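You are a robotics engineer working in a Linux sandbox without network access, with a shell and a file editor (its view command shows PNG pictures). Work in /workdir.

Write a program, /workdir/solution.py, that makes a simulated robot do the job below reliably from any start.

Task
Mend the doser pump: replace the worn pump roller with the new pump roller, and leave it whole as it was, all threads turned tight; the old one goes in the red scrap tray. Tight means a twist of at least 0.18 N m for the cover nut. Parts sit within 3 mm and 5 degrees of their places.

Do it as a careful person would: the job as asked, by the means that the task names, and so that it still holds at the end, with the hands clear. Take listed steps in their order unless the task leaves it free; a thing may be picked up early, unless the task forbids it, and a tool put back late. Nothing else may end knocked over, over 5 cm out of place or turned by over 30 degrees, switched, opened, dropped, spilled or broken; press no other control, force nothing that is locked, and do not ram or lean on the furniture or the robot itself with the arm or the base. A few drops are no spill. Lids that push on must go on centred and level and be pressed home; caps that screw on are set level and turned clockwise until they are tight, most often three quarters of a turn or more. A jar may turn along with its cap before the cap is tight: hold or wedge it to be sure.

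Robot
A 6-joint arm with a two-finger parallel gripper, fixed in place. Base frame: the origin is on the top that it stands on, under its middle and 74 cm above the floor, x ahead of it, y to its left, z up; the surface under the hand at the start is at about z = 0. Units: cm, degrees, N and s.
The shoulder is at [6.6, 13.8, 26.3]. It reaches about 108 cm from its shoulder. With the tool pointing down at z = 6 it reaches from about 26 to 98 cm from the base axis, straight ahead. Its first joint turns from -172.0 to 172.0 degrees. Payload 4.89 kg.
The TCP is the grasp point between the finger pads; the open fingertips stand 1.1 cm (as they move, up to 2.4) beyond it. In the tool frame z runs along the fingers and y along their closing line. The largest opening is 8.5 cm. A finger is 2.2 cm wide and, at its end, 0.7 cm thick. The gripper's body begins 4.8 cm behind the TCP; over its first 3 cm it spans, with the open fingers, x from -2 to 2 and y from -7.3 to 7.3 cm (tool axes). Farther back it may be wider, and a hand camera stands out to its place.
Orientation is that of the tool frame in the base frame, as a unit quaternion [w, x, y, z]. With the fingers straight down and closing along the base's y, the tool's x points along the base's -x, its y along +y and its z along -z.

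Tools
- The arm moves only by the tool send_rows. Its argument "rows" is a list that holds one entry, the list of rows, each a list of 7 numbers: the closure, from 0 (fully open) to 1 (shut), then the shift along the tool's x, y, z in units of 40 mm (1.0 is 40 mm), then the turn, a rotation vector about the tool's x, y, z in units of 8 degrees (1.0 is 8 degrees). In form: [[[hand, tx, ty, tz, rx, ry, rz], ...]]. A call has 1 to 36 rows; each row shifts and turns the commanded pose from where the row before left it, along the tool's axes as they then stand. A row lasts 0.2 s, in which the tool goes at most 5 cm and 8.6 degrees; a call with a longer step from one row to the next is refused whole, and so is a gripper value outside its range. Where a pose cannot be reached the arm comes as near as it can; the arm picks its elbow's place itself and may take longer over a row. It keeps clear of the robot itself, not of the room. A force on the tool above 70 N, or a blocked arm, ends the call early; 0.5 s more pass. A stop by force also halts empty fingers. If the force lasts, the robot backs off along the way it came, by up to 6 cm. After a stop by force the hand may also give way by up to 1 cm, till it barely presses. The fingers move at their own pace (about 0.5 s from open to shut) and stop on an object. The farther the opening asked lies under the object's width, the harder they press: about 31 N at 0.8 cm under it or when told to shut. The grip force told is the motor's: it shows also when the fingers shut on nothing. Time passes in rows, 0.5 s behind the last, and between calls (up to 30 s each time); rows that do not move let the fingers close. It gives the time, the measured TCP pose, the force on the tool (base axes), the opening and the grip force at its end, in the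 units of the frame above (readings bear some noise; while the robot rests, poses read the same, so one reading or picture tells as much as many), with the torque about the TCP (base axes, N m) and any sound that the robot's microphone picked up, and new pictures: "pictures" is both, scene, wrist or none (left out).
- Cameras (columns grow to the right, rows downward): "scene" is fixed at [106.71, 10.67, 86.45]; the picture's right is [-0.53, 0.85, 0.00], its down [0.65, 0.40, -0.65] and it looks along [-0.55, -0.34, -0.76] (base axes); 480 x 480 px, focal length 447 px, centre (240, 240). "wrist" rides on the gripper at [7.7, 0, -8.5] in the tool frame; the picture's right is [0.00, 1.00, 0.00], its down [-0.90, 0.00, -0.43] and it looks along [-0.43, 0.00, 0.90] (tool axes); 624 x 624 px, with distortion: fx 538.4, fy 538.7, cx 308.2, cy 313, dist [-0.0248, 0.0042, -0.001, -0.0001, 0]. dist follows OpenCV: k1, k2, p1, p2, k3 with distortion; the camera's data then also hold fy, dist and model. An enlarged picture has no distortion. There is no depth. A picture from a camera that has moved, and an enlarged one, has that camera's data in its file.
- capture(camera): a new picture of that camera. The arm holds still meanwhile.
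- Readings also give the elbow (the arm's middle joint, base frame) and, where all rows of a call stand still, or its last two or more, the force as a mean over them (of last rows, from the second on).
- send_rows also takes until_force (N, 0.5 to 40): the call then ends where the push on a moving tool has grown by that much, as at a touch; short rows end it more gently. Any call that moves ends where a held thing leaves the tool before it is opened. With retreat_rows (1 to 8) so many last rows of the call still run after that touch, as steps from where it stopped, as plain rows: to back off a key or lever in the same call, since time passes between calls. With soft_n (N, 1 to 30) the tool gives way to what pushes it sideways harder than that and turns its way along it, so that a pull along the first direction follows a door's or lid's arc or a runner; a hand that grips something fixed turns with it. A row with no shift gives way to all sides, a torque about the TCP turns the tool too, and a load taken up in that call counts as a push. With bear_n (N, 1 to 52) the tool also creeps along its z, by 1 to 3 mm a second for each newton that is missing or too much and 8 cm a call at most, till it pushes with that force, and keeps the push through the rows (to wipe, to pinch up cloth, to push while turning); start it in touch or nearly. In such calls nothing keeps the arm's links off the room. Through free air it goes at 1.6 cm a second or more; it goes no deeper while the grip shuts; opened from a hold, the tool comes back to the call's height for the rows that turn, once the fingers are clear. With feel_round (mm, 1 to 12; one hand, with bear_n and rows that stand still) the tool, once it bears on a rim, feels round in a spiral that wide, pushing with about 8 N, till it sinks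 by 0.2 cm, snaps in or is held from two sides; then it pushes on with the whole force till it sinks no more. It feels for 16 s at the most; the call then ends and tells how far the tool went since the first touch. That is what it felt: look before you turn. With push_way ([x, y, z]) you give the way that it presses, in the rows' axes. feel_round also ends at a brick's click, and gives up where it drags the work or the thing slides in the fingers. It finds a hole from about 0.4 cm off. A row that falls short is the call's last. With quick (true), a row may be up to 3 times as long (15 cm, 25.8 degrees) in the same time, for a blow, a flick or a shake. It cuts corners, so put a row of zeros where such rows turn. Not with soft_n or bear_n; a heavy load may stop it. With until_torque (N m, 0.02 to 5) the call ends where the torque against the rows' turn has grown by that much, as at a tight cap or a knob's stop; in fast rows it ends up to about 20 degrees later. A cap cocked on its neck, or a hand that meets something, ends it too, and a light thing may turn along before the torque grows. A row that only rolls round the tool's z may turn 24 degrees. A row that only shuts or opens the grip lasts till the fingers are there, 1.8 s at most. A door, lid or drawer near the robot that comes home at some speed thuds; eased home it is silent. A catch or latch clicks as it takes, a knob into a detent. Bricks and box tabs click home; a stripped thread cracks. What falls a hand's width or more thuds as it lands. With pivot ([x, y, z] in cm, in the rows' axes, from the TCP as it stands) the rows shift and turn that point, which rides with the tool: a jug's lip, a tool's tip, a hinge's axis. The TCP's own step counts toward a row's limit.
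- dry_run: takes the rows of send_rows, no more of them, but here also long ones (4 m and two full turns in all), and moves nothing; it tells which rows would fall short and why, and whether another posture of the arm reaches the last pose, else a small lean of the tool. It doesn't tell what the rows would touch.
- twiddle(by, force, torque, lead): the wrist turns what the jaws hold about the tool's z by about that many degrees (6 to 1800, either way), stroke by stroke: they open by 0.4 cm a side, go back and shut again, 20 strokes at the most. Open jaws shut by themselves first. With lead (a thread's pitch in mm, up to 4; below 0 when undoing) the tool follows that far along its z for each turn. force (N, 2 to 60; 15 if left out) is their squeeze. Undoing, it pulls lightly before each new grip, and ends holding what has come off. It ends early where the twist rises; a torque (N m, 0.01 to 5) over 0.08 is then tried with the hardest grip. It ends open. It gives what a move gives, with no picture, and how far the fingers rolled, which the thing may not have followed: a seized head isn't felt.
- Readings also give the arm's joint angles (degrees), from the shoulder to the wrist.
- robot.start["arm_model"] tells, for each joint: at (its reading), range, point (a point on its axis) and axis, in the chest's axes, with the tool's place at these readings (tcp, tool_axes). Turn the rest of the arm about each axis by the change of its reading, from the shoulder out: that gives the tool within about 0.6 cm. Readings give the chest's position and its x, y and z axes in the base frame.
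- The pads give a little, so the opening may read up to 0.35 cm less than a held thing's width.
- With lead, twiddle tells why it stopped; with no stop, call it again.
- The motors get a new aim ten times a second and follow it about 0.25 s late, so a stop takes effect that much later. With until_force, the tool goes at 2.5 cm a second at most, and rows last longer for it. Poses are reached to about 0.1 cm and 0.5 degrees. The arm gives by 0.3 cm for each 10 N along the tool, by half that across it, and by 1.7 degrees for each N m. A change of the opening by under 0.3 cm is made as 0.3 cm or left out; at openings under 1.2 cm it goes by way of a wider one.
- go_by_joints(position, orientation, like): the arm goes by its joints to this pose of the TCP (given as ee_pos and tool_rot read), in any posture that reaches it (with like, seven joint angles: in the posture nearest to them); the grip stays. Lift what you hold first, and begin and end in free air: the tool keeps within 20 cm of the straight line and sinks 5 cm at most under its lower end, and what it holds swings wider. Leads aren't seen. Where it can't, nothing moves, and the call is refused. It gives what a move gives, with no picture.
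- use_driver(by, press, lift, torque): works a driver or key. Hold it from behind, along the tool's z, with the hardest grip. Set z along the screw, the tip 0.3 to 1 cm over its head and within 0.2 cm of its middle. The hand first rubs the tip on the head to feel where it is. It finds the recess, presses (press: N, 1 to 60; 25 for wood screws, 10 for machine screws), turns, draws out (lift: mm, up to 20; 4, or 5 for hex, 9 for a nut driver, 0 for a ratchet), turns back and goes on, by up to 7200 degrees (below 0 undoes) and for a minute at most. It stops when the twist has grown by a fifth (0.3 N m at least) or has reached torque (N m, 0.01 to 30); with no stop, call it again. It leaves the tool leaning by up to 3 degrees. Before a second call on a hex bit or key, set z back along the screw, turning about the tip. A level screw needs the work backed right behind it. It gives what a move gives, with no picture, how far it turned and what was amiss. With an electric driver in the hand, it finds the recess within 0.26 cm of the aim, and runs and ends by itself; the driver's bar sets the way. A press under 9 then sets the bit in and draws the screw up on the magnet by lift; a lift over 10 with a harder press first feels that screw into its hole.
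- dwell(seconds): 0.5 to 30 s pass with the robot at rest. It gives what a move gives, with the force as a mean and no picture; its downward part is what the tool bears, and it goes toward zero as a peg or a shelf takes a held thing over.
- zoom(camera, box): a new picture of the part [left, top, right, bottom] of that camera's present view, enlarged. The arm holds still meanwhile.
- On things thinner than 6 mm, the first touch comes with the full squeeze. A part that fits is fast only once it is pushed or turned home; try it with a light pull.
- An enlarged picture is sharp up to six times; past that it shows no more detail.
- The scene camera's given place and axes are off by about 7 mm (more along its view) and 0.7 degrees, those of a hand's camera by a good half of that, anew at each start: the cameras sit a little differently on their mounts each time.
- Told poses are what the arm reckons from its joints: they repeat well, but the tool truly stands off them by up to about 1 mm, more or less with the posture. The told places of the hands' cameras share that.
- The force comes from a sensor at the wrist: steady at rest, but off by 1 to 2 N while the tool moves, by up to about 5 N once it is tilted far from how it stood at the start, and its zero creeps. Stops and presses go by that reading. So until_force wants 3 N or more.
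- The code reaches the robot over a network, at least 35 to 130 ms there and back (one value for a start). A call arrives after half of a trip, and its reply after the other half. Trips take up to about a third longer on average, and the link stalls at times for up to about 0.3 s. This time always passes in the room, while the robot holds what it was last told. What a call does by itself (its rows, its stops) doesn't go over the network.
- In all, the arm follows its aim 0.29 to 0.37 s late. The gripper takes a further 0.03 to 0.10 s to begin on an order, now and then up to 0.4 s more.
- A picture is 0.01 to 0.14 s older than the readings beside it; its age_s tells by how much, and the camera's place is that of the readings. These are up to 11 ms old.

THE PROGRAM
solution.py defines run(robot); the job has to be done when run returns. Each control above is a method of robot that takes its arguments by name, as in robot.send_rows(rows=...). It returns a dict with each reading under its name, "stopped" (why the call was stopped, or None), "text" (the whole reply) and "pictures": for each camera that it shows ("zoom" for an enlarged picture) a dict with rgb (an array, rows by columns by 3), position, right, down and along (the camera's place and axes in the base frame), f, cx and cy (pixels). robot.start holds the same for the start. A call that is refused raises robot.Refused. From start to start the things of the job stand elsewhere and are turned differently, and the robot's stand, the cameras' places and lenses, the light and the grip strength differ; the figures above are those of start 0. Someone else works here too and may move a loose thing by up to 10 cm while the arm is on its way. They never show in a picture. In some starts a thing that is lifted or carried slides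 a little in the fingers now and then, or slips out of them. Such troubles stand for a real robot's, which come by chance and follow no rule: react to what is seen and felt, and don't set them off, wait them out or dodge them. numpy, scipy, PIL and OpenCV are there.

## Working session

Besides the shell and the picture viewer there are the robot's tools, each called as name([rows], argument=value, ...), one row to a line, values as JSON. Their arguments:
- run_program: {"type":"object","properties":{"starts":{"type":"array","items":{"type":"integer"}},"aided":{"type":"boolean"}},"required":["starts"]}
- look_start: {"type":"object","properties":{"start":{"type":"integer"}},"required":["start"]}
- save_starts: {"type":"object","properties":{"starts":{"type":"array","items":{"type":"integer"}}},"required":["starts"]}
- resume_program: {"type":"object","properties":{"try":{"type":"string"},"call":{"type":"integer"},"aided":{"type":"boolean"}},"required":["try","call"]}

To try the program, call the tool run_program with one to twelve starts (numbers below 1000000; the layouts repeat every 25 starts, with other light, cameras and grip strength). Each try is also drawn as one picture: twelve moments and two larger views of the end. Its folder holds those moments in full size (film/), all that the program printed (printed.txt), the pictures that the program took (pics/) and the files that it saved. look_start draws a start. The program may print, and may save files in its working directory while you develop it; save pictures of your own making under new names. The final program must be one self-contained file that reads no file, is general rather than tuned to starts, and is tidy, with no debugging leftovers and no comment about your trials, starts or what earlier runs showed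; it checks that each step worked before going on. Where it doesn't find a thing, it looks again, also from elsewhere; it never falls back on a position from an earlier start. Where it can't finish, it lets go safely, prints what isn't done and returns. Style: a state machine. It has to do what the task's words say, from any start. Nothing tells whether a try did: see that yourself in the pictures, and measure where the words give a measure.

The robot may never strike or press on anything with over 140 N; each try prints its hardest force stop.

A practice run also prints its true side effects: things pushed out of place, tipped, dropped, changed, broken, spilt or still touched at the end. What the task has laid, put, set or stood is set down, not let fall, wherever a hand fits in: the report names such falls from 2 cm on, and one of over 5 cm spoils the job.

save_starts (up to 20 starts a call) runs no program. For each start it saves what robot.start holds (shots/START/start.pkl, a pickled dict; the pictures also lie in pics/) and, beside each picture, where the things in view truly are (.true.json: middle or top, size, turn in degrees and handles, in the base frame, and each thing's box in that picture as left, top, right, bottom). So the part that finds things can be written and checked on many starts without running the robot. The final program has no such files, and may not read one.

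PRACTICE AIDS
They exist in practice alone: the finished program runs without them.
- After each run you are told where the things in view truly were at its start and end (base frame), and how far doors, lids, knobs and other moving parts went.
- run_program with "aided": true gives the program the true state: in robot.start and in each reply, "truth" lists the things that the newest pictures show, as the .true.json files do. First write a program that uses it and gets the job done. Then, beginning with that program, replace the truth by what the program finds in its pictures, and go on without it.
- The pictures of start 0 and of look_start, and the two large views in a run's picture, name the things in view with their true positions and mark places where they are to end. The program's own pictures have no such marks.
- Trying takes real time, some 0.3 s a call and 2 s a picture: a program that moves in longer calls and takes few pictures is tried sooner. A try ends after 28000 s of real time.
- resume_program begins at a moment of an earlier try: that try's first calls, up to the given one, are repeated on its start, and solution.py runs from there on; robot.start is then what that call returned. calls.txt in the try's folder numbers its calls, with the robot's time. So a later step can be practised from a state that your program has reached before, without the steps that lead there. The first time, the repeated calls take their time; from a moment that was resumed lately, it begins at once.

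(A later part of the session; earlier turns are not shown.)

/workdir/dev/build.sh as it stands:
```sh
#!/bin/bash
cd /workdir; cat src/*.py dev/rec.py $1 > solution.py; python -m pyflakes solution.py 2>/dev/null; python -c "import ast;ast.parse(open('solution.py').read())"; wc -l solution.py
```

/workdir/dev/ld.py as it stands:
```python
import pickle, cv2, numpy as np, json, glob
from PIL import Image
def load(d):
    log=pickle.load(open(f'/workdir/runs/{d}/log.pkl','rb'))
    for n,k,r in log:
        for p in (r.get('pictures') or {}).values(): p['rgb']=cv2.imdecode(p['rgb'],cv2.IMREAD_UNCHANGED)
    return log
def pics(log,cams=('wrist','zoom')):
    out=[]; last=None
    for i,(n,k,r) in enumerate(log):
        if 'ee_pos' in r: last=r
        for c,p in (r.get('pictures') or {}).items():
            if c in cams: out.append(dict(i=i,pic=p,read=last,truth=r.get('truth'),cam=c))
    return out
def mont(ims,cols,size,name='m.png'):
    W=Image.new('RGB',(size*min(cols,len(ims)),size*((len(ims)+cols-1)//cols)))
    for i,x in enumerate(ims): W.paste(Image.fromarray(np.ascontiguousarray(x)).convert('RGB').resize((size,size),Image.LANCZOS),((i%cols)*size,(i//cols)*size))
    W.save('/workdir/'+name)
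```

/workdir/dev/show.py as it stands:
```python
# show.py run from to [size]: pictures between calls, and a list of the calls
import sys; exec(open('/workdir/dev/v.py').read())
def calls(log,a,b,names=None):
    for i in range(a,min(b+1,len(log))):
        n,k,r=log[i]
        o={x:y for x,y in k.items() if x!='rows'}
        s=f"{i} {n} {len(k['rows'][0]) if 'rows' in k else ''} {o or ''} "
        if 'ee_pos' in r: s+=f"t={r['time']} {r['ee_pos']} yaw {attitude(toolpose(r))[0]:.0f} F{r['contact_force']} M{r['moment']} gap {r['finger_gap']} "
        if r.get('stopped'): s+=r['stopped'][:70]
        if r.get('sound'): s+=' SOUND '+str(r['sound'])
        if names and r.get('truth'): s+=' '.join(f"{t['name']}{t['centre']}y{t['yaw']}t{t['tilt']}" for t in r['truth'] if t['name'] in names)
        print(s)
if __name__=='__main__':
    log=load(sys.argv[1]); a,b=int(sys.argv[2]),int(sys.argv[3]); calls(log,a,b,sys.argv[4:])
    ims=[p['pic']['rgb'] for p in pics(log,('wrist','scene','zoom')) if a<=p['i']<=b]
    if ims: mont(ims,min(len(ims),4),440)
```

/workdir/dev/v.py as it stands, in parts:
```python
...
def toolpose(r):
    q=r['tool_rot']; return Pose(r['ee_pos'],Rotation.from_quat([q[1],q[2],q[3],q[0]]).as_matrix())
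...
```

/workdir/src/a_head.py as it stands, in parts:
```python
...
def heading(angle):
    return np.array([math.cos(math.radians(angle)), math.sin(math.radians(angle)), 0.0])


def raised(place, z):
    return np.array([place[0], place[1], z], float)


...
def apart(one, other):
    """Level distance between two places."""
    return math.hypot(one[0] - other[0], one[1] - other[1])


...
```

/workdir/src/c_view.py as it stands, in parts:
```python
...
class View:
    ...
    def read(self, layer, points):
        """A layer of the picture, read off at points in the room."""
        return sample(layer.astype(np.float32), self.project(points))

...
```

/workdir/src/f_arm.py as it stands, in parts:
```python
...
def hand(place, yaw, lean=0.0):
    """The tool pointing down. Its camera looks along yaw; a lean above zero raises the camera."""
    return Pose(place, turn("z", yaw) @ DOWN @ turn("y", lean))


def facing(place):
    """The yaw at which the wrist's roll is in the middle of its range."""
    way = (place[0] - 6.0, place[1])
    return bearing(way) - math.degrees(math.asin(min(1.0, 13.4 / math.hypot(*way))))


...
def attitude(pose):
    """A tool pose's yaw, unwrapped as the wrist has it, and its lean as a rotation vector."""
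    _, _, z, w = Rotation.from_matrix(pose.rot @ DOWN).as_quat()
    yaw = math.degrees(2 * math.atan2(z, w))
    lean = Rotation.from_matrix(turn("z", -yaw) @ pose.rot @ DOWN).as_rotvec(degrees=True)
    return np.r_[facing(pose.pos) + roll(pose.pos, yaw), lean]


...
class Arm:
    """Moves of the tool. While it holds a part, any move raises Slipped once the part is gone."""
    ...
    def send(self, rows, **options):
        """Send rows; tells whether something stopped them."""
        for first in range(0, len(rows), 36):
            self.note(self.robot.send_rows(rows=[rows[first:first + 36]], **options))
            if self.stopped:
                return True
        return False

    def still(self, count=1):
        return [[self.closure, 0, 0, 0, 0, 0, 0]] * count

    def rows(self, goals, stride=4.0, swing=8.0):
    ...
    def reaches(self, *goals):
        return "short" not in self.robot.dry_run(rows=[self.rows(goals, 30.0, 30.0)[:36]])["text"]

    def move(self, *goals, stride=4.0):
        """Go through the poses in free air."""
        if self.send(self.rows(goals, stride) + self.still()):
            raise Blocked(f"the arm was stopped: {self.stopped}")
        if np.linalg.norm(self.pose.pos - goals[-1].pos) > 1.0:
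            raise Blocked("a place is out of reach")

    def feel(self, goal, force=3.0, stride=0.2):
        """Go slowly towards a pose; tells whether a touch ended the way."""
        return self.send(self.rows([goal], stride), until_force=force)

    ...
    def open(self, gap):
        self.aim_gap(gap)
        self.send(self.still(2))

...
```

run_program(starts=[0,2,4,6,9,10,11,26,28,30,32,33], aided=true)

```text
start 0: the program ran to its end; ended at 828 s after 390 calls; force stops 0; side effects: none; picture: runs/013_start0/film.png
truly, at the start (base frame, cm): doser pump middle [53.8, -18.3, 4.8], turned -172.0 degrees; pump roller middle [78.2, -17.8, 2.0], turned 27.0 degrees; pump roller middle [54.3, -21.8, 7.4], turned -172.0 degrees; rotor bridge middle [54.0, -19.3, 9.7], turned -172.0 degrees; pump cover middle [54.0, -19.3, 9.4], turned -172.0 degrees; cover nut middle [60.7, -18.3, 9.6], turned -172.0 degrees; cover nut middle [47.3, -20.3, 9.6], turned -172.0 degrees; worn pump roller middle [53.6, -16.8, 7.4], turned -172.0 degrees; doser scrap tray top [31.5, -23.2, 0.4], turned 164.0 degrees
truly, at the end (base frame, cm): doser pump middle [53.8, -18.2, 4.8], turned -172.0 degrees; pump roller middle [53.6, -16.8, 7.4], turned -41.0 degrees; pump roller middle [54.3, -21.7, 7.4], turned -172.0 degrees; rotor bridge middle [54.0, -19.2, 9.7], turned -172.0 degrees; pump cover middle [53.9, -19.3, 9.4], turned -173.0 degrees; cover nut middle [60.7, -18.3, 9.6], turned 50.0 degrees; cover nut middle [47.2, -20.1, 9.6], turned -70.0 degrees; worn pump roller middle [31.6, -23.4, 1.6], turned -30.0 degrees; doser scrap tray top [31.5, -23.2, 0.4], turned 164.0 degrees; red scrap tray middle [31.5, -23.2, 1.5], turned 164.0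 degrees; amber cup middle [35.5, -47.0, 4.6], turned -4.0 degrees; doser pump leaflet middle [73.0, -51.0, 13.3], turned -179.0 degrees
The pump is mended.
real 1551 retries 0

start 2: the program ran to its end; ended at 852 s after 390 calls; force stops 0; side effects: none; picture: runs/013_start2/film.png
truly, at the start (base frame, cm): doser pump middle [55.5, -31.5, 4.8], turned 178.0 degrees; pump roller middle [60.4, -3.3, 1.2], turned 141.0 degrees; pump roller middle [55.4, -35.0, 7.4], turned 178.0 degrees; rotor bridge middle [55.5, -32.5, 9.7], turned 178.0 degrees; pump cover middle [55.5, -32.5, 9.4], turned 178.0 degrees; cover nut middle [62.3, -32.8, 9.6], turned 178.0 degrees; cover nut middle [48.7, -32.3, 9.6], turned 178.0 degrees; worn pump roller middle [55.6, -30.0, 7.4], turned 178.0 degrees; doser scrap tray top [30.7, -21.2, 0.4], turned 32.0 degrees; red scrap tray middle [30.7, -21.2, 1.5], turned 32.0 degrees
truly, at the end (base frame, cm): doser pump middle [55.5, -31.5, 4.8], turned 178.0 degrees; pump roller middle [55.6, -29.9, 7.4], turned 139.0 degrees; pump roller middle [55.4, -35.0, 7.4], turned 177.0 degrees; rotor bridge middle [55.5, -32.5, 9.7], turned 177.0 degrees; pump cover middle [55.5, -32.5, 9.4], turned 177.0 degrees; cover nut middle [62.3, -32.8, 9.6], turned 91.0 degrees; cover nut middle [48.7, -32.2, 9.6], turned -48.0 degrees; worn pump roller middle [30.7, -21.2, 1.6], turned -90.0 degrees; doser scrap tray top [30.7, -21.2, 0.4], turned 32.0 degrees; amber cup middle [35.5, -47.0, 4.6], turned -4.0 degrees; doser pump leaflet middle [76.2, -52.9, 13.3], turned -177.0 degrees; red scrap tray middle [30.7, -21.2, 1.5], turned 32.0 degrees
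The pump is mended.
real 1555 retries 0

start 4: the program ran to its end; ended at 1127 s after 505 calls; force stops 0; side effects: none; picture: runs/013_start4/film.png
truly, at the start (base frame, cm): doser pump middle [54.1, -14.1, 4.8], turned -101.0 degrees; pump roller middle [66.3, -27.9, 1.2], turned 81.0 degrees; pump roller middle [57.5, -14.7, 7.4], turned -101.0 degrees; rotor bridge middle [55.1, -14.2, 9.7], turned -101.0 degrees; pump cover middle [55.1, -14.2, 9.4], turned -101.0 degrees; cover nut middle [56.4, -7.6, 9.6], turned -101.0 degrees; cover nut middle [53.7, -20.9, 9.6], turned -101.0 degrees; worn pump roller middle [52.6, -13.8, 7.4], turned -101.0 degrees; doser scrap tray top [31.2, -21.9, 0.4], turned 172.0 degrees; amber cup middle [35.5, -47.0, 4.6], turned -4.0 degrees; red scrap tray middle [31.2, -21.9, 1.5], turned 172.0 degrees; glass cloth middle [-0.1, -34.0, 2.4], its own corners [[8.4, -28.8, 1.3], [4.0, -41.6, 0.1], [-2.1, -34.6, 5.8], [-8.5, -20.9, 0.2]], 25% lying open
truly, at the end (base frame, cm): doser pump middle [53.9, -14.6, 4.8], turned -106.0 degrees; pump roller middle [52.4, -14.2, 7.4], turned -25.0 degrees; pump roller middle [57.2, -15.5, 7.4], turned -106.0 degrees; rotor bridge middle [54.9, -14.9, 9.7], turned -106.0 degrees; pump cover middle [54.9, -14.9, 9.4], turned -106.0 degrees; cover nut middle [56.7, -8.3, 9.6], turned 128.0 degrees; cover nut middle [53.0, -21.4, 9.6], turned -144.0 degrees; worn pump roller middle [31.5, -21.8, 1.6], turned 90.0 degrees; doser scrap tray top [31.2, -21.9, 0.4], turned 172.0 degrees; red scrap tray middle [31.2, -21.9, 1.5], turned 172.0 degrees; yellow parts board middle [83.3, -20.6, 1.1], turned -175.0 degrees
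The pump is mended.
real 2256 retries 2

start 6: the program ran to its end; ended at 410 s after 179 calls; force stops 0; side effects: none; picture: runs/013_start6/film.png
truly, at the start (base frame, cm): doser pump middle [44.6, -5.0, 4.8], turned -82.0 degrees; pump roller middle [35.3, 13.3, 2.0], turned 95.0 degrees; pump roller middle [48.0, -4.5, 7.4], turned -82.0 degrees; rotor bridge middle [45.6, -4.9, 9.7], turned -82.0 degrees; pump cover middle [45.6, -4.9, 9.4], turned -82.0 degrees; cover nut middle [44.6, 1.9, 9.6], turned -82.0 degrees; cover nut middle [46.5, -11.6, 9.6], turned -82.0 degrees; worn pump roller middle [43.1, -5.2, 7.4], turned -82.0 degrees; doser scrap tray top [61.3, -32.2, 0.4], turned 142.0 degrees; doser pump leaflet middle [52.3, 24.1, 13.3], turned -46.0 degrees; amber cup middle [75.3, -8.8, 4.6], turned 131.0 degrees
truly, at the end (base frame, cm): doser pump middle [44.5, -5.0, 4.8], turned -82.0 degrees; pump roller middle [35.3, 13.3, 2.0], turned 95.0 degrees; pump roller middle [48.0, -4.5, 7.4], turned -82.0 degrees; rotor bridge middle [27.5, -12.4, 1.1], turned -138.0 degrees; pump cover middle [38.6, -28.9, 2.2], turned -40.0 degrees; cover nut middle [61.7, -12.9, 1.9], turned 154.0 degrees; cover nut middle [25.5, -22.9, 1.9], turned 112.0 degrees; worn pump roller middle [43.0, -5.2, 7.4], turned -82.0 degrees; doser scrap tray top [61.3, -32.2, 0.4], turned 142.0 degrees; yellow parts board middle [24.7, 13.1, 1.1], turned -34.0 degrees
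Not finished: a place is out of reach.
Not done: rotor bridge, to go aside.
Not done: worn roller, to go in the tray.
Not done: new roller, to go on the pump.
Not done: rotor bridge, to go on the pump.
Not done: cover, to go on the pump.
Not done: cover nut 1, to go on the pump.
Not done: cover nut 2, to go on the pump.
real 754 retries 3

start 9: the program ran to its end; ended at 207 s after 86 calls; force stops 0; side effects: none; picture: runs/013_start9/film.png
truly, at the start (base frame, cm): doser pump middle [40.8, -15.1, 4.8], turned -79.0 degrees; pump roller middle [48.7, -1.8, 1.2], turned 21.0 degrees; pump roller middle [44.3, -14.5, 7.4], turned -79.0 degrees; rotor bridge middle [41.8, -15.0, 9.7], turned -79.0 degrees; pump cover middle [41.8, -15.0, 9.4], turned -79.0 degrees; cover nut middle [40.5, -8.3, 9.6], turned -79.0 degrees; cover nut middle [43.1, -21.6, 9.6], turned -79.0 degrees; worn pump roller middle [39.4, -15.4, 7.4], turned -79.0 degrees; doser scrap tray top [62.1, -30.4, 0.4], turned -46.0 degrees
truly, at the end (base frame, cm): doser pump middle [40.8, -15.2, 4.8], turned -79.0 degrees; pump roller middle [48.7, -1.8, 1.2], turned 21.0 degrees; pump roller middle [44.3, -14.5, 7.4], turned -79.0 degrees; rotor bridge middle [41.8, -15.0, 9.7], turned -79.0 degrees; pump cover middle [41.8, -15.0, 9.4], turned -79.0 degrees; cover nut middle [40.6, -8.3, 9.6], turned -79.0 degrees; cover nut middle [31.7, -0.1, 1.9], turned 161.0 degrees; worn pump roller middle [39.4, -15.4, 7.4], turned -79.0 degrees; doser scrap tray top [62.1, -30.4, 0.4], turned -46.0 degrees; yellow parts board middle [21.4, 15.1, 1.1], turned -43.0 degrees; doser pump leaflet middle [48.1, 26.7, 13.3], turned -40.0 degrees
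Not finished: a place is out of reach.
Not done: cover nut 1, to go aside.
Not done: cover nut 2, to go aside.
Not done: cover, to go aside.
Not done: rotor bridge, to go aside.
Not done: worn roller, to go in the tray.
Not done: new roller, to go on the pump.
Not done: rotor bridge, to go on the pump.
Not done: cover, to go on the pump.
Not done: cover nut 1, to go on the pump.
Not done: cover nut 2, to go on the pump.
real 390 retries 3

start 10: the program ran to its end; ended at 353 s after 160 calls; force stops 0; side effects: none; picture: runs/013_start10/film.png
truly, at the start (base frame, cm): doser pump middle [53.6, -5.1, 4.8], turned -180.0 degrees; pump roller middle [71.4, -30.8, 2.0], turned -151.0 degrees; pump roller middle [53.6, -8.6, 7.4], turned -180.0 degrees; rotor bridge middle [53.6, -6.1, 9.7], turned -180.0 degrees; pump cover middle [53.6, -6.1, 9.4], turned -180.0 degrees; cover nut middle [60.4, -6.1, 9.6], turned -180.0 degrees; cover nut middle [46.8, -6.2, 9.6], turned -180.0 degrees; worn pump roller middle [53.6, -3.6, 7.4], turned -180.0 degrees; doser scrap tray top [29.3, -23.3, 0.4], turned -148.0 degrees; yellow parts board middle [81.0, -23.1, 1.1], turned 153.0 degrees
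truly, at the end (base frame, cm): doser pump middle [53.6, -5.1, 4.8], turned -180.0 degrees; pump roller middle [71.4, -30.8, 2.0], turned -151.0 degrees; pump roller middle [53.6, -8.6, 7.4], turned -180.0 degrees; rotor bridge middle [53.6, -6.1, 9.7], turned -180.0 degrees; pump cover middle [31.4, 1.8, 2.2], turned -160.0 degrees; cover nut middle [48.6, -29.2, 1.9], turned 32.0 degrees; cover nut middle [58.6, -31.2, 1.9], turned 37.0 degrees; worn pump roller middle [53.6, -3.6, 7.4], turned -180.0 degrees; doser scrap tray top [29.3, -23.3, 0.4], turned -148.0 degrees; red scrap tray middle [29.3, -23.3, 1.5], turned -148.0 degrees
Not finished: a place is out of reach.
Not done: cover, to go aside.
Not done: rotor bridge, to go aside.
Not done: worn roller, to go in the tray.
Not done: new roller, to go on the pump.
Not done: rotor bridge, to go on the pump.
Not done: cover, to go on the pump.
Not done: cover nut 1, to go on the pump.
Not done: cover nut 2, to go on the pump.
real 636 retries 3

start 11: the program ran to its end; ended at 397 s after 177 calls; force stops 0; side effects: none; picture: runs/013_start11/film.png
truly, at the start (base frame, cm): doser pump middle [48.4, -5.5, 4.8], turned -27.0 degrees; pump roller middle [33.5, 3.7, 1.2], turned 2.0 degrees; pump roller middle [50.0, -2.4, 7.4], turned -27.0 degrees; rotor bridge middle [48.9, -4.6, 9.7], turned -27.0 degrees; pump cover middle [48.9, -4.6, 9.4], turned -27.0 degrees; cover nut middle [42.8, -1.5, 9.6], turned -27.0 degrees; cover nut middle [54.9, -7.7, 9.6], turned -27.0 degrees; worn pump roller middle [47.8, -6.8, 7.4], turned -27.0 degrees; doser scrap tray top [57.9, -30.5, 0.4], turned -73.0 degrees; red scrap tray middle [57.9, -30.5, 1.5], turned -73.0 degrees
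truly, at the end (base frame, cm): doser pump middle [48.4, -5.5, 4.8], turned -27.0 degrees; pump roller middle [33.5, 3.7, 1.2], turned 2.0 degrees; pump roller middle [50.0, -2.4, 7.4], turned -27.0 degrees; rotor bridge middle [33.8, -12.4, 1.1], turned -11.0 degrees; pump cover middle [34.9, -24.6, 2.2], turned -81.0 degrees; cover nut middle [71.9, -21.7, 1.9], turned -160.0 degrees; cover nut middle [42.8, -35.7, 1.9], turned 172.0 degrees; worn pump roller middle [47.7, -6.9, 7.4], turned -27.0 degrees; doser scrap tray top [57.9, -30.5, 0.4], turned -73.0 degrees
Not finished: a place is out of reach.
Not done: rotor bridge, to go aside.
Not done: worn roller, to go in the tray.
Not done: new roller, to go on the pump.
Not done: rotor bridge, to go on the pump.
Not done: cover, to go on the pump.
Not done: cover nut 1, to go on the pump.
Not done: cover nut 2, to go on the pump.
real 728 retries 3

start 26: the program ran to its end; ended at 894 s after 422 calls; force stops 0; side effects: none; picture: runs/013_start26/film.png
truly, at the start (base frame, cm): doser pump middle [54.6, -30.4, 4.8], turned -170.0 degrees; pump roller middle [52.7, -6.7, 1.2], turned -177.0 degrees; pump roller middle [55.2, -33.9, 7.4], turned -170.0 degrees; rotor bridge middle [54.8, -31.4, 9.7], turned -170.0 degrees; pump cover middle [54.8, -31.4, 9.4], turned -170.0 degrees; cover nut middle [61.5, -30.2, 9.6], turned -170.0 degrees; cover nut middle [48.1, -32.6, 9.6], turned -170.0 degrees; worn pump roller middle [54.3, -29.0, 7.4], turned -170.0 degrees; doser scrap tray top [28.4, -23.8, 0.4], turned 158.0 degrees; red scrap tray middle [28.4, -23.8, 1.5], turned 158.0 degrees; amber cup middle [35.5, -47.0, 4.6], turned -4.0 degrees
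truly, at the end (base frame, cm): doser pump middle [54.5, -30.5, 4.8], turned -170.0 degrees; pump roller middle [54.3, -29.0, 7.4], turned -140.0 degrees; pump roller middle [55.1, -33.9, 7.4], turned -172.0 degrees; rotor bridge middle [54.7, -31.4, 9.7], turned -170.0 degrees; pump cover middle [54.7, -31.4, 9.4], turned -170.0 degrees; cover nut middle [61.4, -30.3, 9.6], turned 43.0 degrees; cover nut middle [48.0, -32.6, 9.6], turned -103.0 degrees; worn pump roller middle [28.4, -24.0, 1.6], turned -45.0 degrees; doser scrap tray top [28.4, -23.8, 0.4], turned 158.0 degrees; amber cup middle [35.5, -47.0, 4.6], turned -4.0 degrees; doser pump leaflet middle [77.3, -53.1, 13.3], turned -177.0 degrees; red scrap tray middle [28.4, -23.8, 1.5], turned 158.0 degrees; yellow parts board middle [83.4, -26.4, 1.1], turned 172.0 degrees
The pump is mended.
real 1564 retries 0

start 28: the program ran to its end; ended at 871 s after 388 calls; force stops 0; side effects: none; picture: runs/013_start28/film.png
truly, at the start (base frame, cm): doser pump middle [37.9, 3.1, 4.8], turned -82.0 degrees; pump roller middle [25.1, 22.7, 2.0], turned -127.0 degrees; pump roller middle [41.4, 3.5, 7.4], turned -82.0 degrees; rotor bridge middle [38.9, 3.2, 9.7], turned -82.0 degrees; pump cover middle [38.9, 3.2, 9.4], turned -82.0 degrees; cover nut middle [38.0, 9.9, 9.6], turned -82.0 degrees; cover nut middle [39.8, -3.6, 9.6], turned -82.0 degrees; worn pump roller middle [36.4, 2.9, 7.4], turned -82.0 degrees; doser scrap tray top [56.0, -26.8, 0.4], turned -77.0 degrees; doser pump leaflet middle [45.9, 29.4, 13.3], turned -44.0 degrees; amber cup middle [68.2, -1.7, 4.6], turned 131.0 degrees
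truly, at the end (base frame, cm): doser pump middle [37.7, 3.1, 4.8], turned -82.0 degrees; pump roller middle [36.2, 2.8, 7.4], turned -163.0 degrees; pump roller middle [41.1, 3.6, 7.4], turned -82.0 degrees; rotor bridge middle [38.7, 3.3, 9.7], turned -82.0 degrees; pump cover middle [38.7, 3.3, 9.4], turned -81.0 degrees; cover nut middle [37.7, 10.0, 9.6], turned -152.0 degrees; cover nut middle [39.7, -3.5, 9.6], turned -14.0 degrees; worn pump roller middle [56.1, -26.9, 1.6], turned 164.0 degrees; doser scrap tray top [56.0, -26.8, 0.4], turned -77.0 degrees; doser pump leaflet middle [45.9, 29.4, 13.3], turned -44.0 degrees; amber cup middle [68.2, -1.7, 4.6], turned 131.0 degrees; yellow parts board middle [16.3, 18.7, 1.1], turned -50.0 degrees
The pump is mended.
real 1694 retries 0

start 30: the program ran to its end; ended at 852 s after 393 calls; force stops 0; side effects: none; picture: runs/013_start30/film.png
truly, at the start (base frame, cm): doser pump middle [58.1, -13.0, 4.8], turned 176.0 degrees; pump roller middle [55.1, -28.3, 1.2], turned 47.0 degrees; pump roller middle [57.8, -16.5, 7.4], turned 176.0 degrees; rotor bridge middle [58.0, -14.0, 9.7], turned 176.0 degrees; pump cover middle [58.0, -14.0, 9.4], turned 176.0 degrees; cover nut middle [64.8, -14.4, 9.6], turned 176.0 degrees; cover nut middle [51.2, -13.5, 9.6], turned 176.0 degrees; worn pump roller middle [58.2, -11.5, 7.4], turned 176.0 degrees; doser scrap tray top [31.4, -23.7, 0.4], turned 89.0 degrees; amber cup middle [35.5, -47.0, 4.6], turned -4.0 degrees; red scrap tray middle [31.4, -23.7, 1.5], turned 89.0 degrees; doser pump leaflet middle [72.2, -48.6, 13.3], turned -177.0 degrees
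truly, at the end (base frame, cm): doser pump middle [58.0, -12.9, 4.8], turned 177.0 degrees; pump roller middle [58.1, -11.3, 7.4], turned 89.0 degrees; pump roller middle [57.8, -16.4, 7.4], turned 177.0 degrees; rotor bridge middle [57.9, -13.9, 9.7], turned 177.0 degrees; pump cover middle [57.8, -13.9, 9.4], turned 177.0 degrees; cover nut middle [64.7, -14.3, 9.6], turned 41.0 degrees; cover nut middle [51.1, -13.4, 9.6], turned -33.0 degrees; worn pump roller middle [31.2, -23.7, 1.6], turned -92.0 degrees; doser scrap tray top [31.4, -23.7, 0.4], turned 89.0 degrees; yellow parts board middle [84.4, -20.7, 1.1], turned 173.0 degrees; red scrap tray middle [31.4, -23.7, 1.5], turned 89.0 degrees
The pump is mended.
real 1476 retries 0

start 32: the program ran to its end; ended at 902 s after 392 calls; force stops 0; side effects: none; picture: runs/013_start32/film.png
truly, at the start (base frame, cm): doser pump middle [60.2, -21.9, 4.8], turned -158.0 degrees; pump roller middle [64.9, -36.6, 1.2], turned 178.0 degrees; pump roller middle [61.5, -25.2, 7.4], turned -158.0 degrees; rotor bridge middle [60.6, -22.8, 9.7], turned -158.0 degrees; pump cover middle [60.6, -22.8, 9.4], turned -158.0 degrees; cover nut middle [66.9, -20.3, 9.6], turned -158.0 degrees; cover nut middle [54.3, -25.4, 9.6], turned -158.0 degrees; worn pump roller middle [59.7, -20.5, 7.4], turned -158.0 degrees; doser scrap tray top [29.5, -23.9, 0.4], turned -162.0 degrees; amber cup middle [35.5, -47.0, 4.6], turned -4.0 degrees; glass cloth middle [-0.1, -34.0, 2.4], its own corners [[8.4, -28.8, 1.3], [4.0, -41.6, 0.1], [-2.1, -34.6, 5.8], [-8.5, -20.9, 0.2]], 25% lying open; red scrap tray middle [29.5, -23.9, 1.5], turned -162.0 degrees
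truly, at the end (base frame, cm): doser pump middle [60.0, -21.9, 4.8], turned -159.0 degrees; pump roller middle [59.5, -20.5, 7.4], turned -136.0 degrees; pump roller middle [61.3, -25.1, 7.4], turned -159.0 degrees; rotor bridge middle [60.4, -22.8, 9.7], turned -159.0 degrees; pump cover middle [60.4, -22.8, 9.4], turned -159.0 degrees; cover nut middle [66.7, -20.4, 9.6], turned 86.0 degrees; cover nut middle [54.0, -25.2, 9.6], turned -18.0 degrees; worn pump roller middle [29.3, -23.7, 1.6], turned -105.0 degrees; doser scrap tray top [29.5, -23.9, 0.4], turned -162.0 degrees; doser pump leaflet middle [71.8, -54.9, 13.3], turned 180.0 degrees; yellow parts board middle [86.8, -23.7, 1.1], turned -164.0 degrees
The pump is mended.
real 1713 retries 0

start 33: the program ran to its end; ended at 12 s after 6 calls; force stops 0; side effects: none; picture: runs/013_start33/film.png
truly, at the start (base frame, cm): doser pump middle [44.6, -10.5, 4.8], turned -83.0 degrees; pump roller middle [48.1, -10.1, 7.4], turned -83.0 degrees; rotor bridge middle [45.6, -10.4, 9.7], turned -83.0 degrees; pump cover middle [45.6, -10.4, 9.4], turned -83.0 degrees; cover nut middle [44.8, -3.7, 9.6], turned -83.0 degrees; cover nut middle [46.4, -17.2, 9.6], turned -83.0 degrees; worn pump roller middle [43.1, -10.7, 7.4], turned -83.0 degrees; doser scrap tray top [63.8, -35.6, 0.4], turned -14.0 degrees; doser pump leaflet middle [54.4, 21.2, 13.3], turned -45.0 degrees; amber cup middle [75.3, -8.8, 4.6], turned 131.0 degrees
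truly, at the end (base frame, cm): doser pump middle [44.6, -10.5, 4.8], turned -83.0 degrees; pump roller middle [48.1, -10.1, 7.4], turned -83.0 degrees; rotor bridge middle [45.6, -10.4, 9.7], turned -83.0 degrees; pump cover middle [45.6, -10.4, 9.4], turned -83.0 degrees; cover nut middle [44.8, -3.7, 9.6], turned -83.0 degrees; cover nut middle [46.4, -17.2, 9.6], turned -83.0 degrees; worn pump roller middle [43.1, -10.7, 7.4], turned -83.0 degrees; doser scrap tray top [63.8, -35.6, 0.4], turned -14.0 degrees
Not finished: a place is out of reach.
Not done: cover nut 1, to go aside.
Not done: cover nut 2, to go aside.
Not done: cover, to go aside.
Not done: rotor bridge, to go aside.
Not done: worn roller, to go in the tray.
Not done: new roller, to go on the pump.
Not done: rotor bridge, to go on the pump.
Not done: cover, to go on the pump.
Not done: cover nut 1, to go on the pump.
Not done: cover nut 2, to go on the pump.
real 16 retries 0
```

```bash
cd /workdir; python - <<'EOF'
exec(open('/workdir/dev/v.py').read())
for s in (6,9,10,11,33):
    log=load(f'013_start{s}'); tr=open(f'/workdir/runs/013_start{s}/trace.txt').read().split('\n')
    idx=[int(l.split()[0]) for l in tr if 'blocked' in l and 'retry' not in l][:1]
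    i=idx[0]; print('==',s,i,[l[5:40] for l in tr if l and i-4<=int(l.split()[0])<=i])
    for j in range(max(1,i-1),i+1):
        n,k,r=log[j]
        if 'ee_pos' in r: print(j,n,len(k['rows'][0]),r['ee_pos'],round(attitude(toolpose(r))[0]),r['joint angles'],r['stopped'],[l for l in r['text'].split('\n') if 'short' in l or 'reach' in l])
EOF
grep -E "retry|spotted|felt|missed|sites|stroke" runs/013_start4/trace.txt | cut -c1-150
```

```text
  22 spotted new roller 0.96 [[66.29 -27.96 0.14] 0.00] [0.96 0.15 0.14 0.01]
 275 felt -0.13 [-0.71 -0.39 0.47] None
 280 stroke 300.42 False [53.01 -21.39 13.15] [-0.70 -0.70 2.80]
 285 stroke 600.61 False [52.99 -21.37 13.05] [-1.20 0.60 2.60]
 290 stroke 901.14 False [53.01 -21.37 12.99] [-0.40 -0.10 2.90]
 295 stroke 1201.45 False [53.02 -21.37 12.91] [-0.40 -1.20 -0.20]
 300 stroke 1501.53 False [52.99 -21.35 12.78] [0.10 0.00 -0.30]
 305 stroke 1801.47 False [52.92 -21.36 12.69] [0.50 -1.20 -0.40]
 310 stroke 2101.42 False [52.95 -21.37 12.71] [0.00 0.00 -0.40]
 315 stroke 2164.46 True [52.96 -21.39 12.70] [0.70 -1.30 -0.40]
 318 twiddle | finger_gap: 3.84 | finger_force: 0.1 | joint angles: [-39.5, 19.3, 0.0, 119.6, 138.9, 90.0, 23.6] | elbow: [17.3, -8.4, 66.39] | chest 
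 322 retry cover nut 1 does not stand where it was put
 324 retry cover nut 1 was not in its place
 394 stroke 299.94 False [53.03 -21.50 13.22] [2.50 1.50 1.00]
 399 stroke 600.34 False [53.06 -21.51 13.07] [-1.20 -0.10 2.40]
 404 stroke 900.84 False [53.04 -21.50 12.98] [-0.80 -0.50 2.10]
 409 stroke 1200.90 False [53.00 -21.47 12.84] [-0.20 -0.50 -0.90]
 414 stroke 1500.95 False [52.99 -21.48 12.85] [-0.90 -0.30 2.10]
 419 stroke 1800.65 False [52.96 -21.48 12.78] [-0.20 -0.50 -0.90]
 424 stroke 2100.35 False [52.95 -21.49 12.62] [0.30 -0.50 -0.80]
 429 stroke 2164.49 True [52.98 -21.49 12.56] [1.30 -0.60 -0.60]
 432 twiddle  finger_gap: 3.84 | finger_force: 0.0 | joint angles: [-39.6, 19.3, 0.0, 119.7, 139.3, 90.2, 22.8] | elbow: [17.31, -8.4, 66.39] | chest 
 453 felt -0.02 [-0.03 0.06 0.58] stopped in row 3: it sank and bears again, or is held from two sides; the commanded pose is now the measured one
 458 stroke 300.39 False [56.86 -8.39 13.10] [3.40 4.00 -0.60]
 463 stroke 600.33 False [56.76 -8.39 13.03] [-4.80 -0.10 0.10]
 468 stroke 900.49 False [56.73 -8.38 12.93] [-0.70 -0.70 2.40]
 473 stroke 1200.89 False [56.71 -8.37 12.88] [-0.80 -0.10 2.00]
 478 stroke 1501.05 False [56.70 -8.39 12.79] [-0.70 -0.30 -0.70]
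 483 stroke 1801.56 False [56.75 -8.37 12.75] [1.80 1.40 -0.60]
 488 stroke 2101.38 False [56.74 -8.37 12.68] [-2.90 -2.30 -1.00]
 493 stroke 2162.22 True [56.66 -8.38 12.73] [-0.50 -0.10 -0.90]
 496 twiddle finger_gap: 3.84 | finger_force: 0.0 | joint angles: [-24.5, 19.0, 0.0, 119.9, 138.9, 90.0, 25.9] | elbow: [18.91, -5.11, 66.49] | chest Traceback (most recent call last):
  File "<stdin>", line 5, in <module>
IndexError: list index out of range
```

```bash
cd /workdir && python - <<'EOF'
exec(open('/workdir/dev/v.py').read())
for s in (6,9,10,11,33):
    log=load(f'013_start{s}'); tr=open(f'/workdir/runs/013_start{s}/trace.txt').read().split('\n')
    idx=[int(l.split()[0]) for l in tr if l.endswith('-- ?')][:1]
    i=idx[0]; print('==',s,i,[l[5:40] for l in tr if l and i-4<=int(l.split()[0])<=i])
    for j in range(max(1,i-1),i+1):
        n,k,r=log[j]
        if 'ee_pos' in r: print(j,n,len(k['rows'][0]),r['ee_pos'],round(attitude(toolpose(r))[0]),r['joint angles'],r['stopped'],[l[:200] for l in r['text'].split('\n') if 'short' in l or 'reach' in l])
EOF
awk '$1>=270 && $1<=276 || $1>=318 && $1<=340' runs/013_start4/trace.txt | grep -v -- '--' | cut -c1-140; python dev/show.py 013_start4 271 276 'cover nut' 'pump cover' | sed -e 's/stopped in.*aske//' | cut -c1-260
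```

```text
== 6 164 ['held [0.68 0.68 0.54] [-0.09 0.04 0', '-- ?', 'retry blocked a place is out of rea']
164 send_rows 3 [28.64, -14.9, 8.33] -50 [-63.0, -1.8, 0.0, 159.6, 158.1, 90.0, -12.7] None ["out of reach, approached as far as the arm can: row 1 (row 1: the arm would meet the robot's body; short by 1.1 cm and 0.0 degrees)"]
== 9 71 ['pull False 0.39 [0.00 0.20 -0.70]', 'off 2399.79 [0.12 0.00 5.64]', '-- lift', '-- carry', '-- park', '-- ?', 'retry blocked a place is out of rea']
71 send_rows 8 [31.71, -0.1, 11.55] 90 [-31.4, -15.5, 0.0, 159.0, 143.5, 90.2, -121.6] None ["out of reach, approached as far as the arm can: row 6 (row 6: the arm would meet the robot's body; short by 1.5 cm and 0.0 degrees)"]
== 10 145 ['took 3.38 [0.01 -0.02 0.04] [-0.90 ', '-- lift', '-- carry', '-- park', '-- ?', 'retry blocked a place is out of rea']
145 send_rows 7 [31.6, 1.72, 11.73] 110 [-27.6, -16.3, 0.0, 158.8, 142.5, 90.0, -137.5] None ["out of reach, approached as far as the arm can: row 5 (row 5: the arm would meet the robot's body; short by 1.4 cm and 0.0 degrees)"]
== 11 162 ['took 2.21 [0.01 -0.03 -0.02] [-2.40', '-- lift', '-- carry', '-- park', '-- ?', 'retry blocked a place is out of rea']
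162 send_rows 8 [28.91, -11.62, 11.54] 70 [-58.3, -15.4, 0.0, 158.8, 143.1, 90.1, -128.4] None ["out of reach, approached as far as the arm can: row 5 (row 5: the arm would meet the robot's body; short by 1.4 cm and 0.0 degrees)"]
== 33 4 ['-- survey', '-- ?']
3 send_rows 36 [18.34, 21.35, 44.99] 149 [27.3, -39.6, 0.0, 114.5, 74.8, 90.1, -121.4] None ["out of reach, approached as far as the arm can: row 21 (row 21: the arm would meet the robot's body; short by 0.6 cm and 2.0 degrees)"]
4 send_rows 1 [18.36, 21.34, 45.0] 149 [27.1, -39.5, 0.0, 114.5, 74.8, 90.1, -121.4] None []
 272 held [0.84 0.71 0.83] [0.03 -0.02 0.06] [-0.15 0.57 0.00]
 272 pump [-0.05 0.03] 0.11 0.60
 274 seat 0.54 [-0.02 -0.00 1.14] [-0.70 -0.10 -0.60]
 275 felt -0.13 [-0.71 -0.39 0.47] None
 318 twiddle | finger_gap: 3.84 | finger_force: 0.1 | joint angles: [-39.5, 19.3, 0.0, 119.6, 138.9, 90.0, 23.6] | elbow: [17.3, -8.4, 66.39
 322 pump [-0.01 -0.07] -0.87 0.18
 322 check 0.05 [-0.01 0.01 -0.10] 0.36
 322 retry cover nut 1 does not stand where it was put
 322 STEP cover nut 1 pump
 324 pump [0.05 -0.07] -0.54 0.21
 324 retry cover nut 1 was not in its place
 332 pump [-0.16 -0.61] -5.11 0.64
 332 STEP cover nut 1 pump
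 335 pump [-0.03 0.00] 0.06 0.63
 338 took 2.55 [0.11 -0.01 -0.04] [-0.10 -0.50 0.00]
 340 pull True 0.00 [-1.20 -1.80 -1.80]
271 send_rows 7  t=557.5 [53.77, -21.05, 15.68] yaw 102 F[-0.5, -0.4, -0.1] M[0.07, -0.1, 0.01] gap 2.6 pump cover[55.1, -14.2, 9.4]y-101.0t0 cover nut[45.1, -33.3, 1.9]y109.0t0 cover nut[53.8, -21.0, 12.6]y11.0t0
272 capture  {'camera': 'wrist'} pump cover[55.1, -14.2, 9.4]y-101.0t0 cover nut[45.1, -33.3, 1.9]y109.0t0 cover nut[53.8, -21.0, 12.6]y11.0t0
273 send_rows 3  t=559.2 [53.69, -20.97, 14.74] yaw 101 F[-0.4, -0.4, 0.0] M[0.08, -0.07, 0.0] gap 2.6 pump cover[55.1, -14.2, 9.4]y-101.0t0 cover nut[45.1, -33.3, 1.9]y109.0t0 cover nut[53.7, -20.9, 11.7]y10.0t1
274 send_rows 23 {'until_force': 4.0} t=561.7 [53.71, -21.01, 13.9] yaw 101 F[-0.7, -0.1, -0.6] M[0.05, -0.05, -0.01] gap 2.6 stopped in row 10: the force on the tool changed by as much as was askpump cover[55.1, -14.2, 9.4]y-101.0t0 cover nut[45.1, -33.3, 1.9
275 send_rows 3 {'bear_n': 10, 'feel_round': 4} t=579.4 [53.02, -21.4, 13.23] yaw 99 F[-11.1, -5.0, 5.9] M[0.05, -0.09, 0.01] gap 2.6 pump cover[54.9, -14.8, 9.4]y-105.0t0 cover nut[45.1, -33.3, 1.9]y109.0t0 cover nut[53.0, -21.3, 10.2]y7.0t0
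276 send_rows 2  t=581.6 [53.02, -21.4, 13.23] yaw 99 F[-0.2, -0.4, 0.0] M[0.08, -0.03, -0.02] gap 3.64 pump cover[54.9, -14.8, 9.4]y-105.0t0 cover nut[45.1, -33.3, 1.9]y109.0t0 cover nut[53.0, -21.3, 10.2]y7.0t0
```

```bash
cd /workdir && cat > dev/xlib.py <<'EOF'
def _tr(r,name='cover nut',near=None):
    t=[t for t in r.get('truth') or [] if t['name']==name and 'centre' in t]
    if near is not None: t=sorted(t,key=lambda t:apart(t['centre'],near))[:1]
    return [(x['centre'],x['yaw'],x['tilt']) for x in t]
EOF
cat > dev/x2.py <<'EOF'
def _run(robot):
    arm=Arm(robot); arm.closure=1.0
    s=arm.pose; yaw=arm.yaw
    robot.capture(camera='wrist')
    def rep(tag,c):
        r=robot.log[-1][2]; p=_tr(r,'pump cover')
        print(tag,np.round(arm.pose.pos-c,2),np.round(arm.force,1),'yaw',round(arm.yaw-yaw,1),p and p[0][0][:2],(arm.stopped or '')[:40])
    arm.send(arm.still(8),bear_n=10,soft_n=1); rep('first',s.pos)
    c=arm.pose.pos.copy(); top=raised(c,s.pos[2]+0.7)
    for d in ((0.15,0),(0,0.25),(-0.35,0)):
      for mode in ('soft','softdown','round2'):
        arm.move(hand(raised(arm.pose.pos,top[2]),yaw),stride=0.5); arm.move(hand(top+(*d,0),yaw))
        arm.feel(hand(c+(*d,-0.3),yaw),4.0,0.12); z0=round(arm.pose.pos[2]-c[2],2)
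        if mode=='soft': arm.send(arm.still(12),bear_n=12,soft_n=1)
        if mode=='softdown': arm.send(arm.rows([hand(raised(arm.pose.pos,c[2]-0.5),yaw)],0.08),until_force=14,soft_n=1)
        if mode=='round2': arm.send(arm.still(3),bear_n=10,feel_round=2)
        rep(f'{d} {mode} z0={z0}',c)
    arm.move(hand(raised(arm.pose.pos,25),yaw))
    print(robot.start.get('arm_model',{}).get('point',[0])[0])
    for z,lean in ((2.6,0),(6,0),(10,0),(15,0),(21,0),(30,0),(45,0),(3,10),(3,20),(8,10),(8,20)):
        out=[]
        for b in (-70,-30,0,30,70):
            lo,hi=12.0,40.0
            for _ in range(5):
                m=(lo+hi)/2; far=np.array((6,0,z))+45*heading(b); p=np.array((6,0,z))+m*heading(b)
                if arm.reaches(hand(raised(far,25),facing(far)),hand(far,facing(far),lean),hand(p,facing(p),lean)): hi=m
                else: lo=m
            out.append(round(hi,1))
        print('z',z,'lean',lean,out)
EOF
dev/build.sh "dev/xlib.py dev/x2.py"
```

```text
1614 solution.py
```

resume_program(try="013_start4", call=274, aided=true)

```text
start 4: the program ran to its end; ended at 662 s after 314 calls; force stops 0; side effects: doser pump nut is still touched; picture: runs/014_start4/film.png
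truly, at the start (base frame, cm): doser pump middle [54.1, -14.1, 4.8], turned -101.0 degrees; pump roller middle [66.3, -27.9, 1.2], turned 81.0 degrees; pump roller middle [57.5, -14.7, 7.4], turned -101.0 degrees; rotor bridge middle [55.1, -14.2, 9.7], turned -101.0 degrees; pump cover middle [55.1, -14.2, 9.4], turned -101.0 degrees; cover nut middle [56.4, -7.6, 9.6], turned -101.0 degrees; cover nut middle [53.7, -20.9, 9.6], turned -101.0 degrees; worn pump roller middle [52.6, -13.8, 7.4], turned -101.0 degrees; doser scrap tray top [31.2, -21.9, 0.4], turned 172.0 degrees; amber cup middle [35.5, -47.0, 4.6], turned -4.0 degrees; red scrap tray middle [31.2, -21.9, 1.5], turned 172.0 degrees; glass cloth middle [-0.1, -34.0, 2.4], its own corners [[8.4, -28.8, 1.3], [4.0, -41.6, 0.1], [-2.1, -34.6, 5.8], [-8.5, -20.9, 0.2]], 25% lying open
truly, at the end (base frame, cm): doser pump middle [53.3, -16.2, 4.8], turned -106.0 degrees; pump roller middle [51.9, -15.7, 7.4], turned -30.0 degrees; pump roller middle [56.7, -17.1, 7.4], turned -109.0 degrees; rotor bridge middle [54.2, -16.4, 9.7], turned -106.0 degrees; pump cover middle [54.2, -16.4, 9.4], turned -106.0 degrees; cover nut middle [45.1, -33.3, 1.9], turned 109.0 degrees; cover nut middle [53.0, -21.2, 21.9], turned 6.0 degrees; worn pump roller middle [31.5, -21.8, 1.6], turned 90.0 degrees; doser scrap tray top [31.2, -21.9, 0.4], turned 172.0 degrees; red scrap tray middle [31.2, -21.9, 1.5], turned 172.0 degrees; amber cup middle [35.5, -47.0, 4.6], turned -4.0 degrees; yellow parts board middle [83.3, -20.6, 1.1], turned -175.0 degrees; doser pump leaflet middle [74.7, -53.5, 13.3], turned 175.0 degrees
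first [-0.02  0.03 -0.59] [-1.3 -0.3  9.7] yaw 0.5 [55.1, -14.3] 
(0.15, 0) soft z0=0.77 [-0.04  0.03 -0.01] [ 0.6  1.  12.5] yaw 0.2 [55.0, -14.2] 
(0.15, 0) softdown z0=0.79 [ 0.19 -0.03  0.79] [-0.1 -0.6  0.6] yaw 0.1 [54.9, -14.2] stopped in row 9: the force on the tool 
(0.15, 0) round2 z0=0.78 [-0.19  0.02 -0.03] [-0.2 -0.1  0.5] yaw -0.2 [54.9, -14.2] stopped in row 3: it sank and bears agai
(0, 0.25) soft z0=0.79 [0.02 0.23 0.79] [-0.7 -0.4 12.1] yaw 0.2 [54.9, -14.3] 
(0, 0.25) softdown z0=0.79 [0.   0.26 0.79] [ 0.2 -0.1  0.9] yaw 0.2 [54.9, -14.3] stopped in row 9: the force on the tool 
(0, 0.25) round2 z0=0.8 [-0.23 -0.01 -0.02] [-0.6  0.   0.4] yaw -0.3 [54.9, -14.3] stopped in row 3: it sank and bears agai
(-0.35, 0) soft z0=0.0 [-0.36 -0.03  0.  ] [ 1.3  0.8 11.6] yaw 0.1 [54.8, -14.3] 
(-0.35, 0) softdown z0=0.71 [-0.53 -0.09 -0.01] [ 3.6 -1.4  2.3] yaw -0.3 [54.7, -14.4] 
(-0.35, 0) round2 z0=0.82 [-0.7  -0.09 -0.02] [ 0.1 -0.5  0.4] yaw 0.2 [54.6, -14.4] stopped in row 3: it sank and bears agai
[6.0, 0.0, 0.0]
z 2.6 lean 0 [28.6, 28.6, 28.6, 28.6, 28.6]
z 6 lean 0 [27.8, 27.8, 27.8, 27.8, 27.8]
z 10 lean 0 [26.9, 26.9, 26.9, 26.9, 26.9]
z 15 lean 0 [23.4, 23.4, 23.4, 23.4, 27.8]
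z 21 lean 0 [21.6, 21.6, 21.6, 21.6, 33.0]
z 30 lean 0 [17.2, 16.4, 16.4, 16.4, 37.4]
z 45 lean 0 [13.8, 13.8, 13.8, 13.8, 39.1]
z 3 lean 10 [25.1, 24.2, 24.2, 24.2, 24.2]
z 3 lean 20 [24.2, 20.8, 20.8, 20.8, 20.8]
z 8 lean 10 [25.1, 23.4, 23.4, 23.4, 23.4]
z 8 lean 20 [25.1, 19.9, 19.9, 19.9, 19.9]
real 287 retries 0
```

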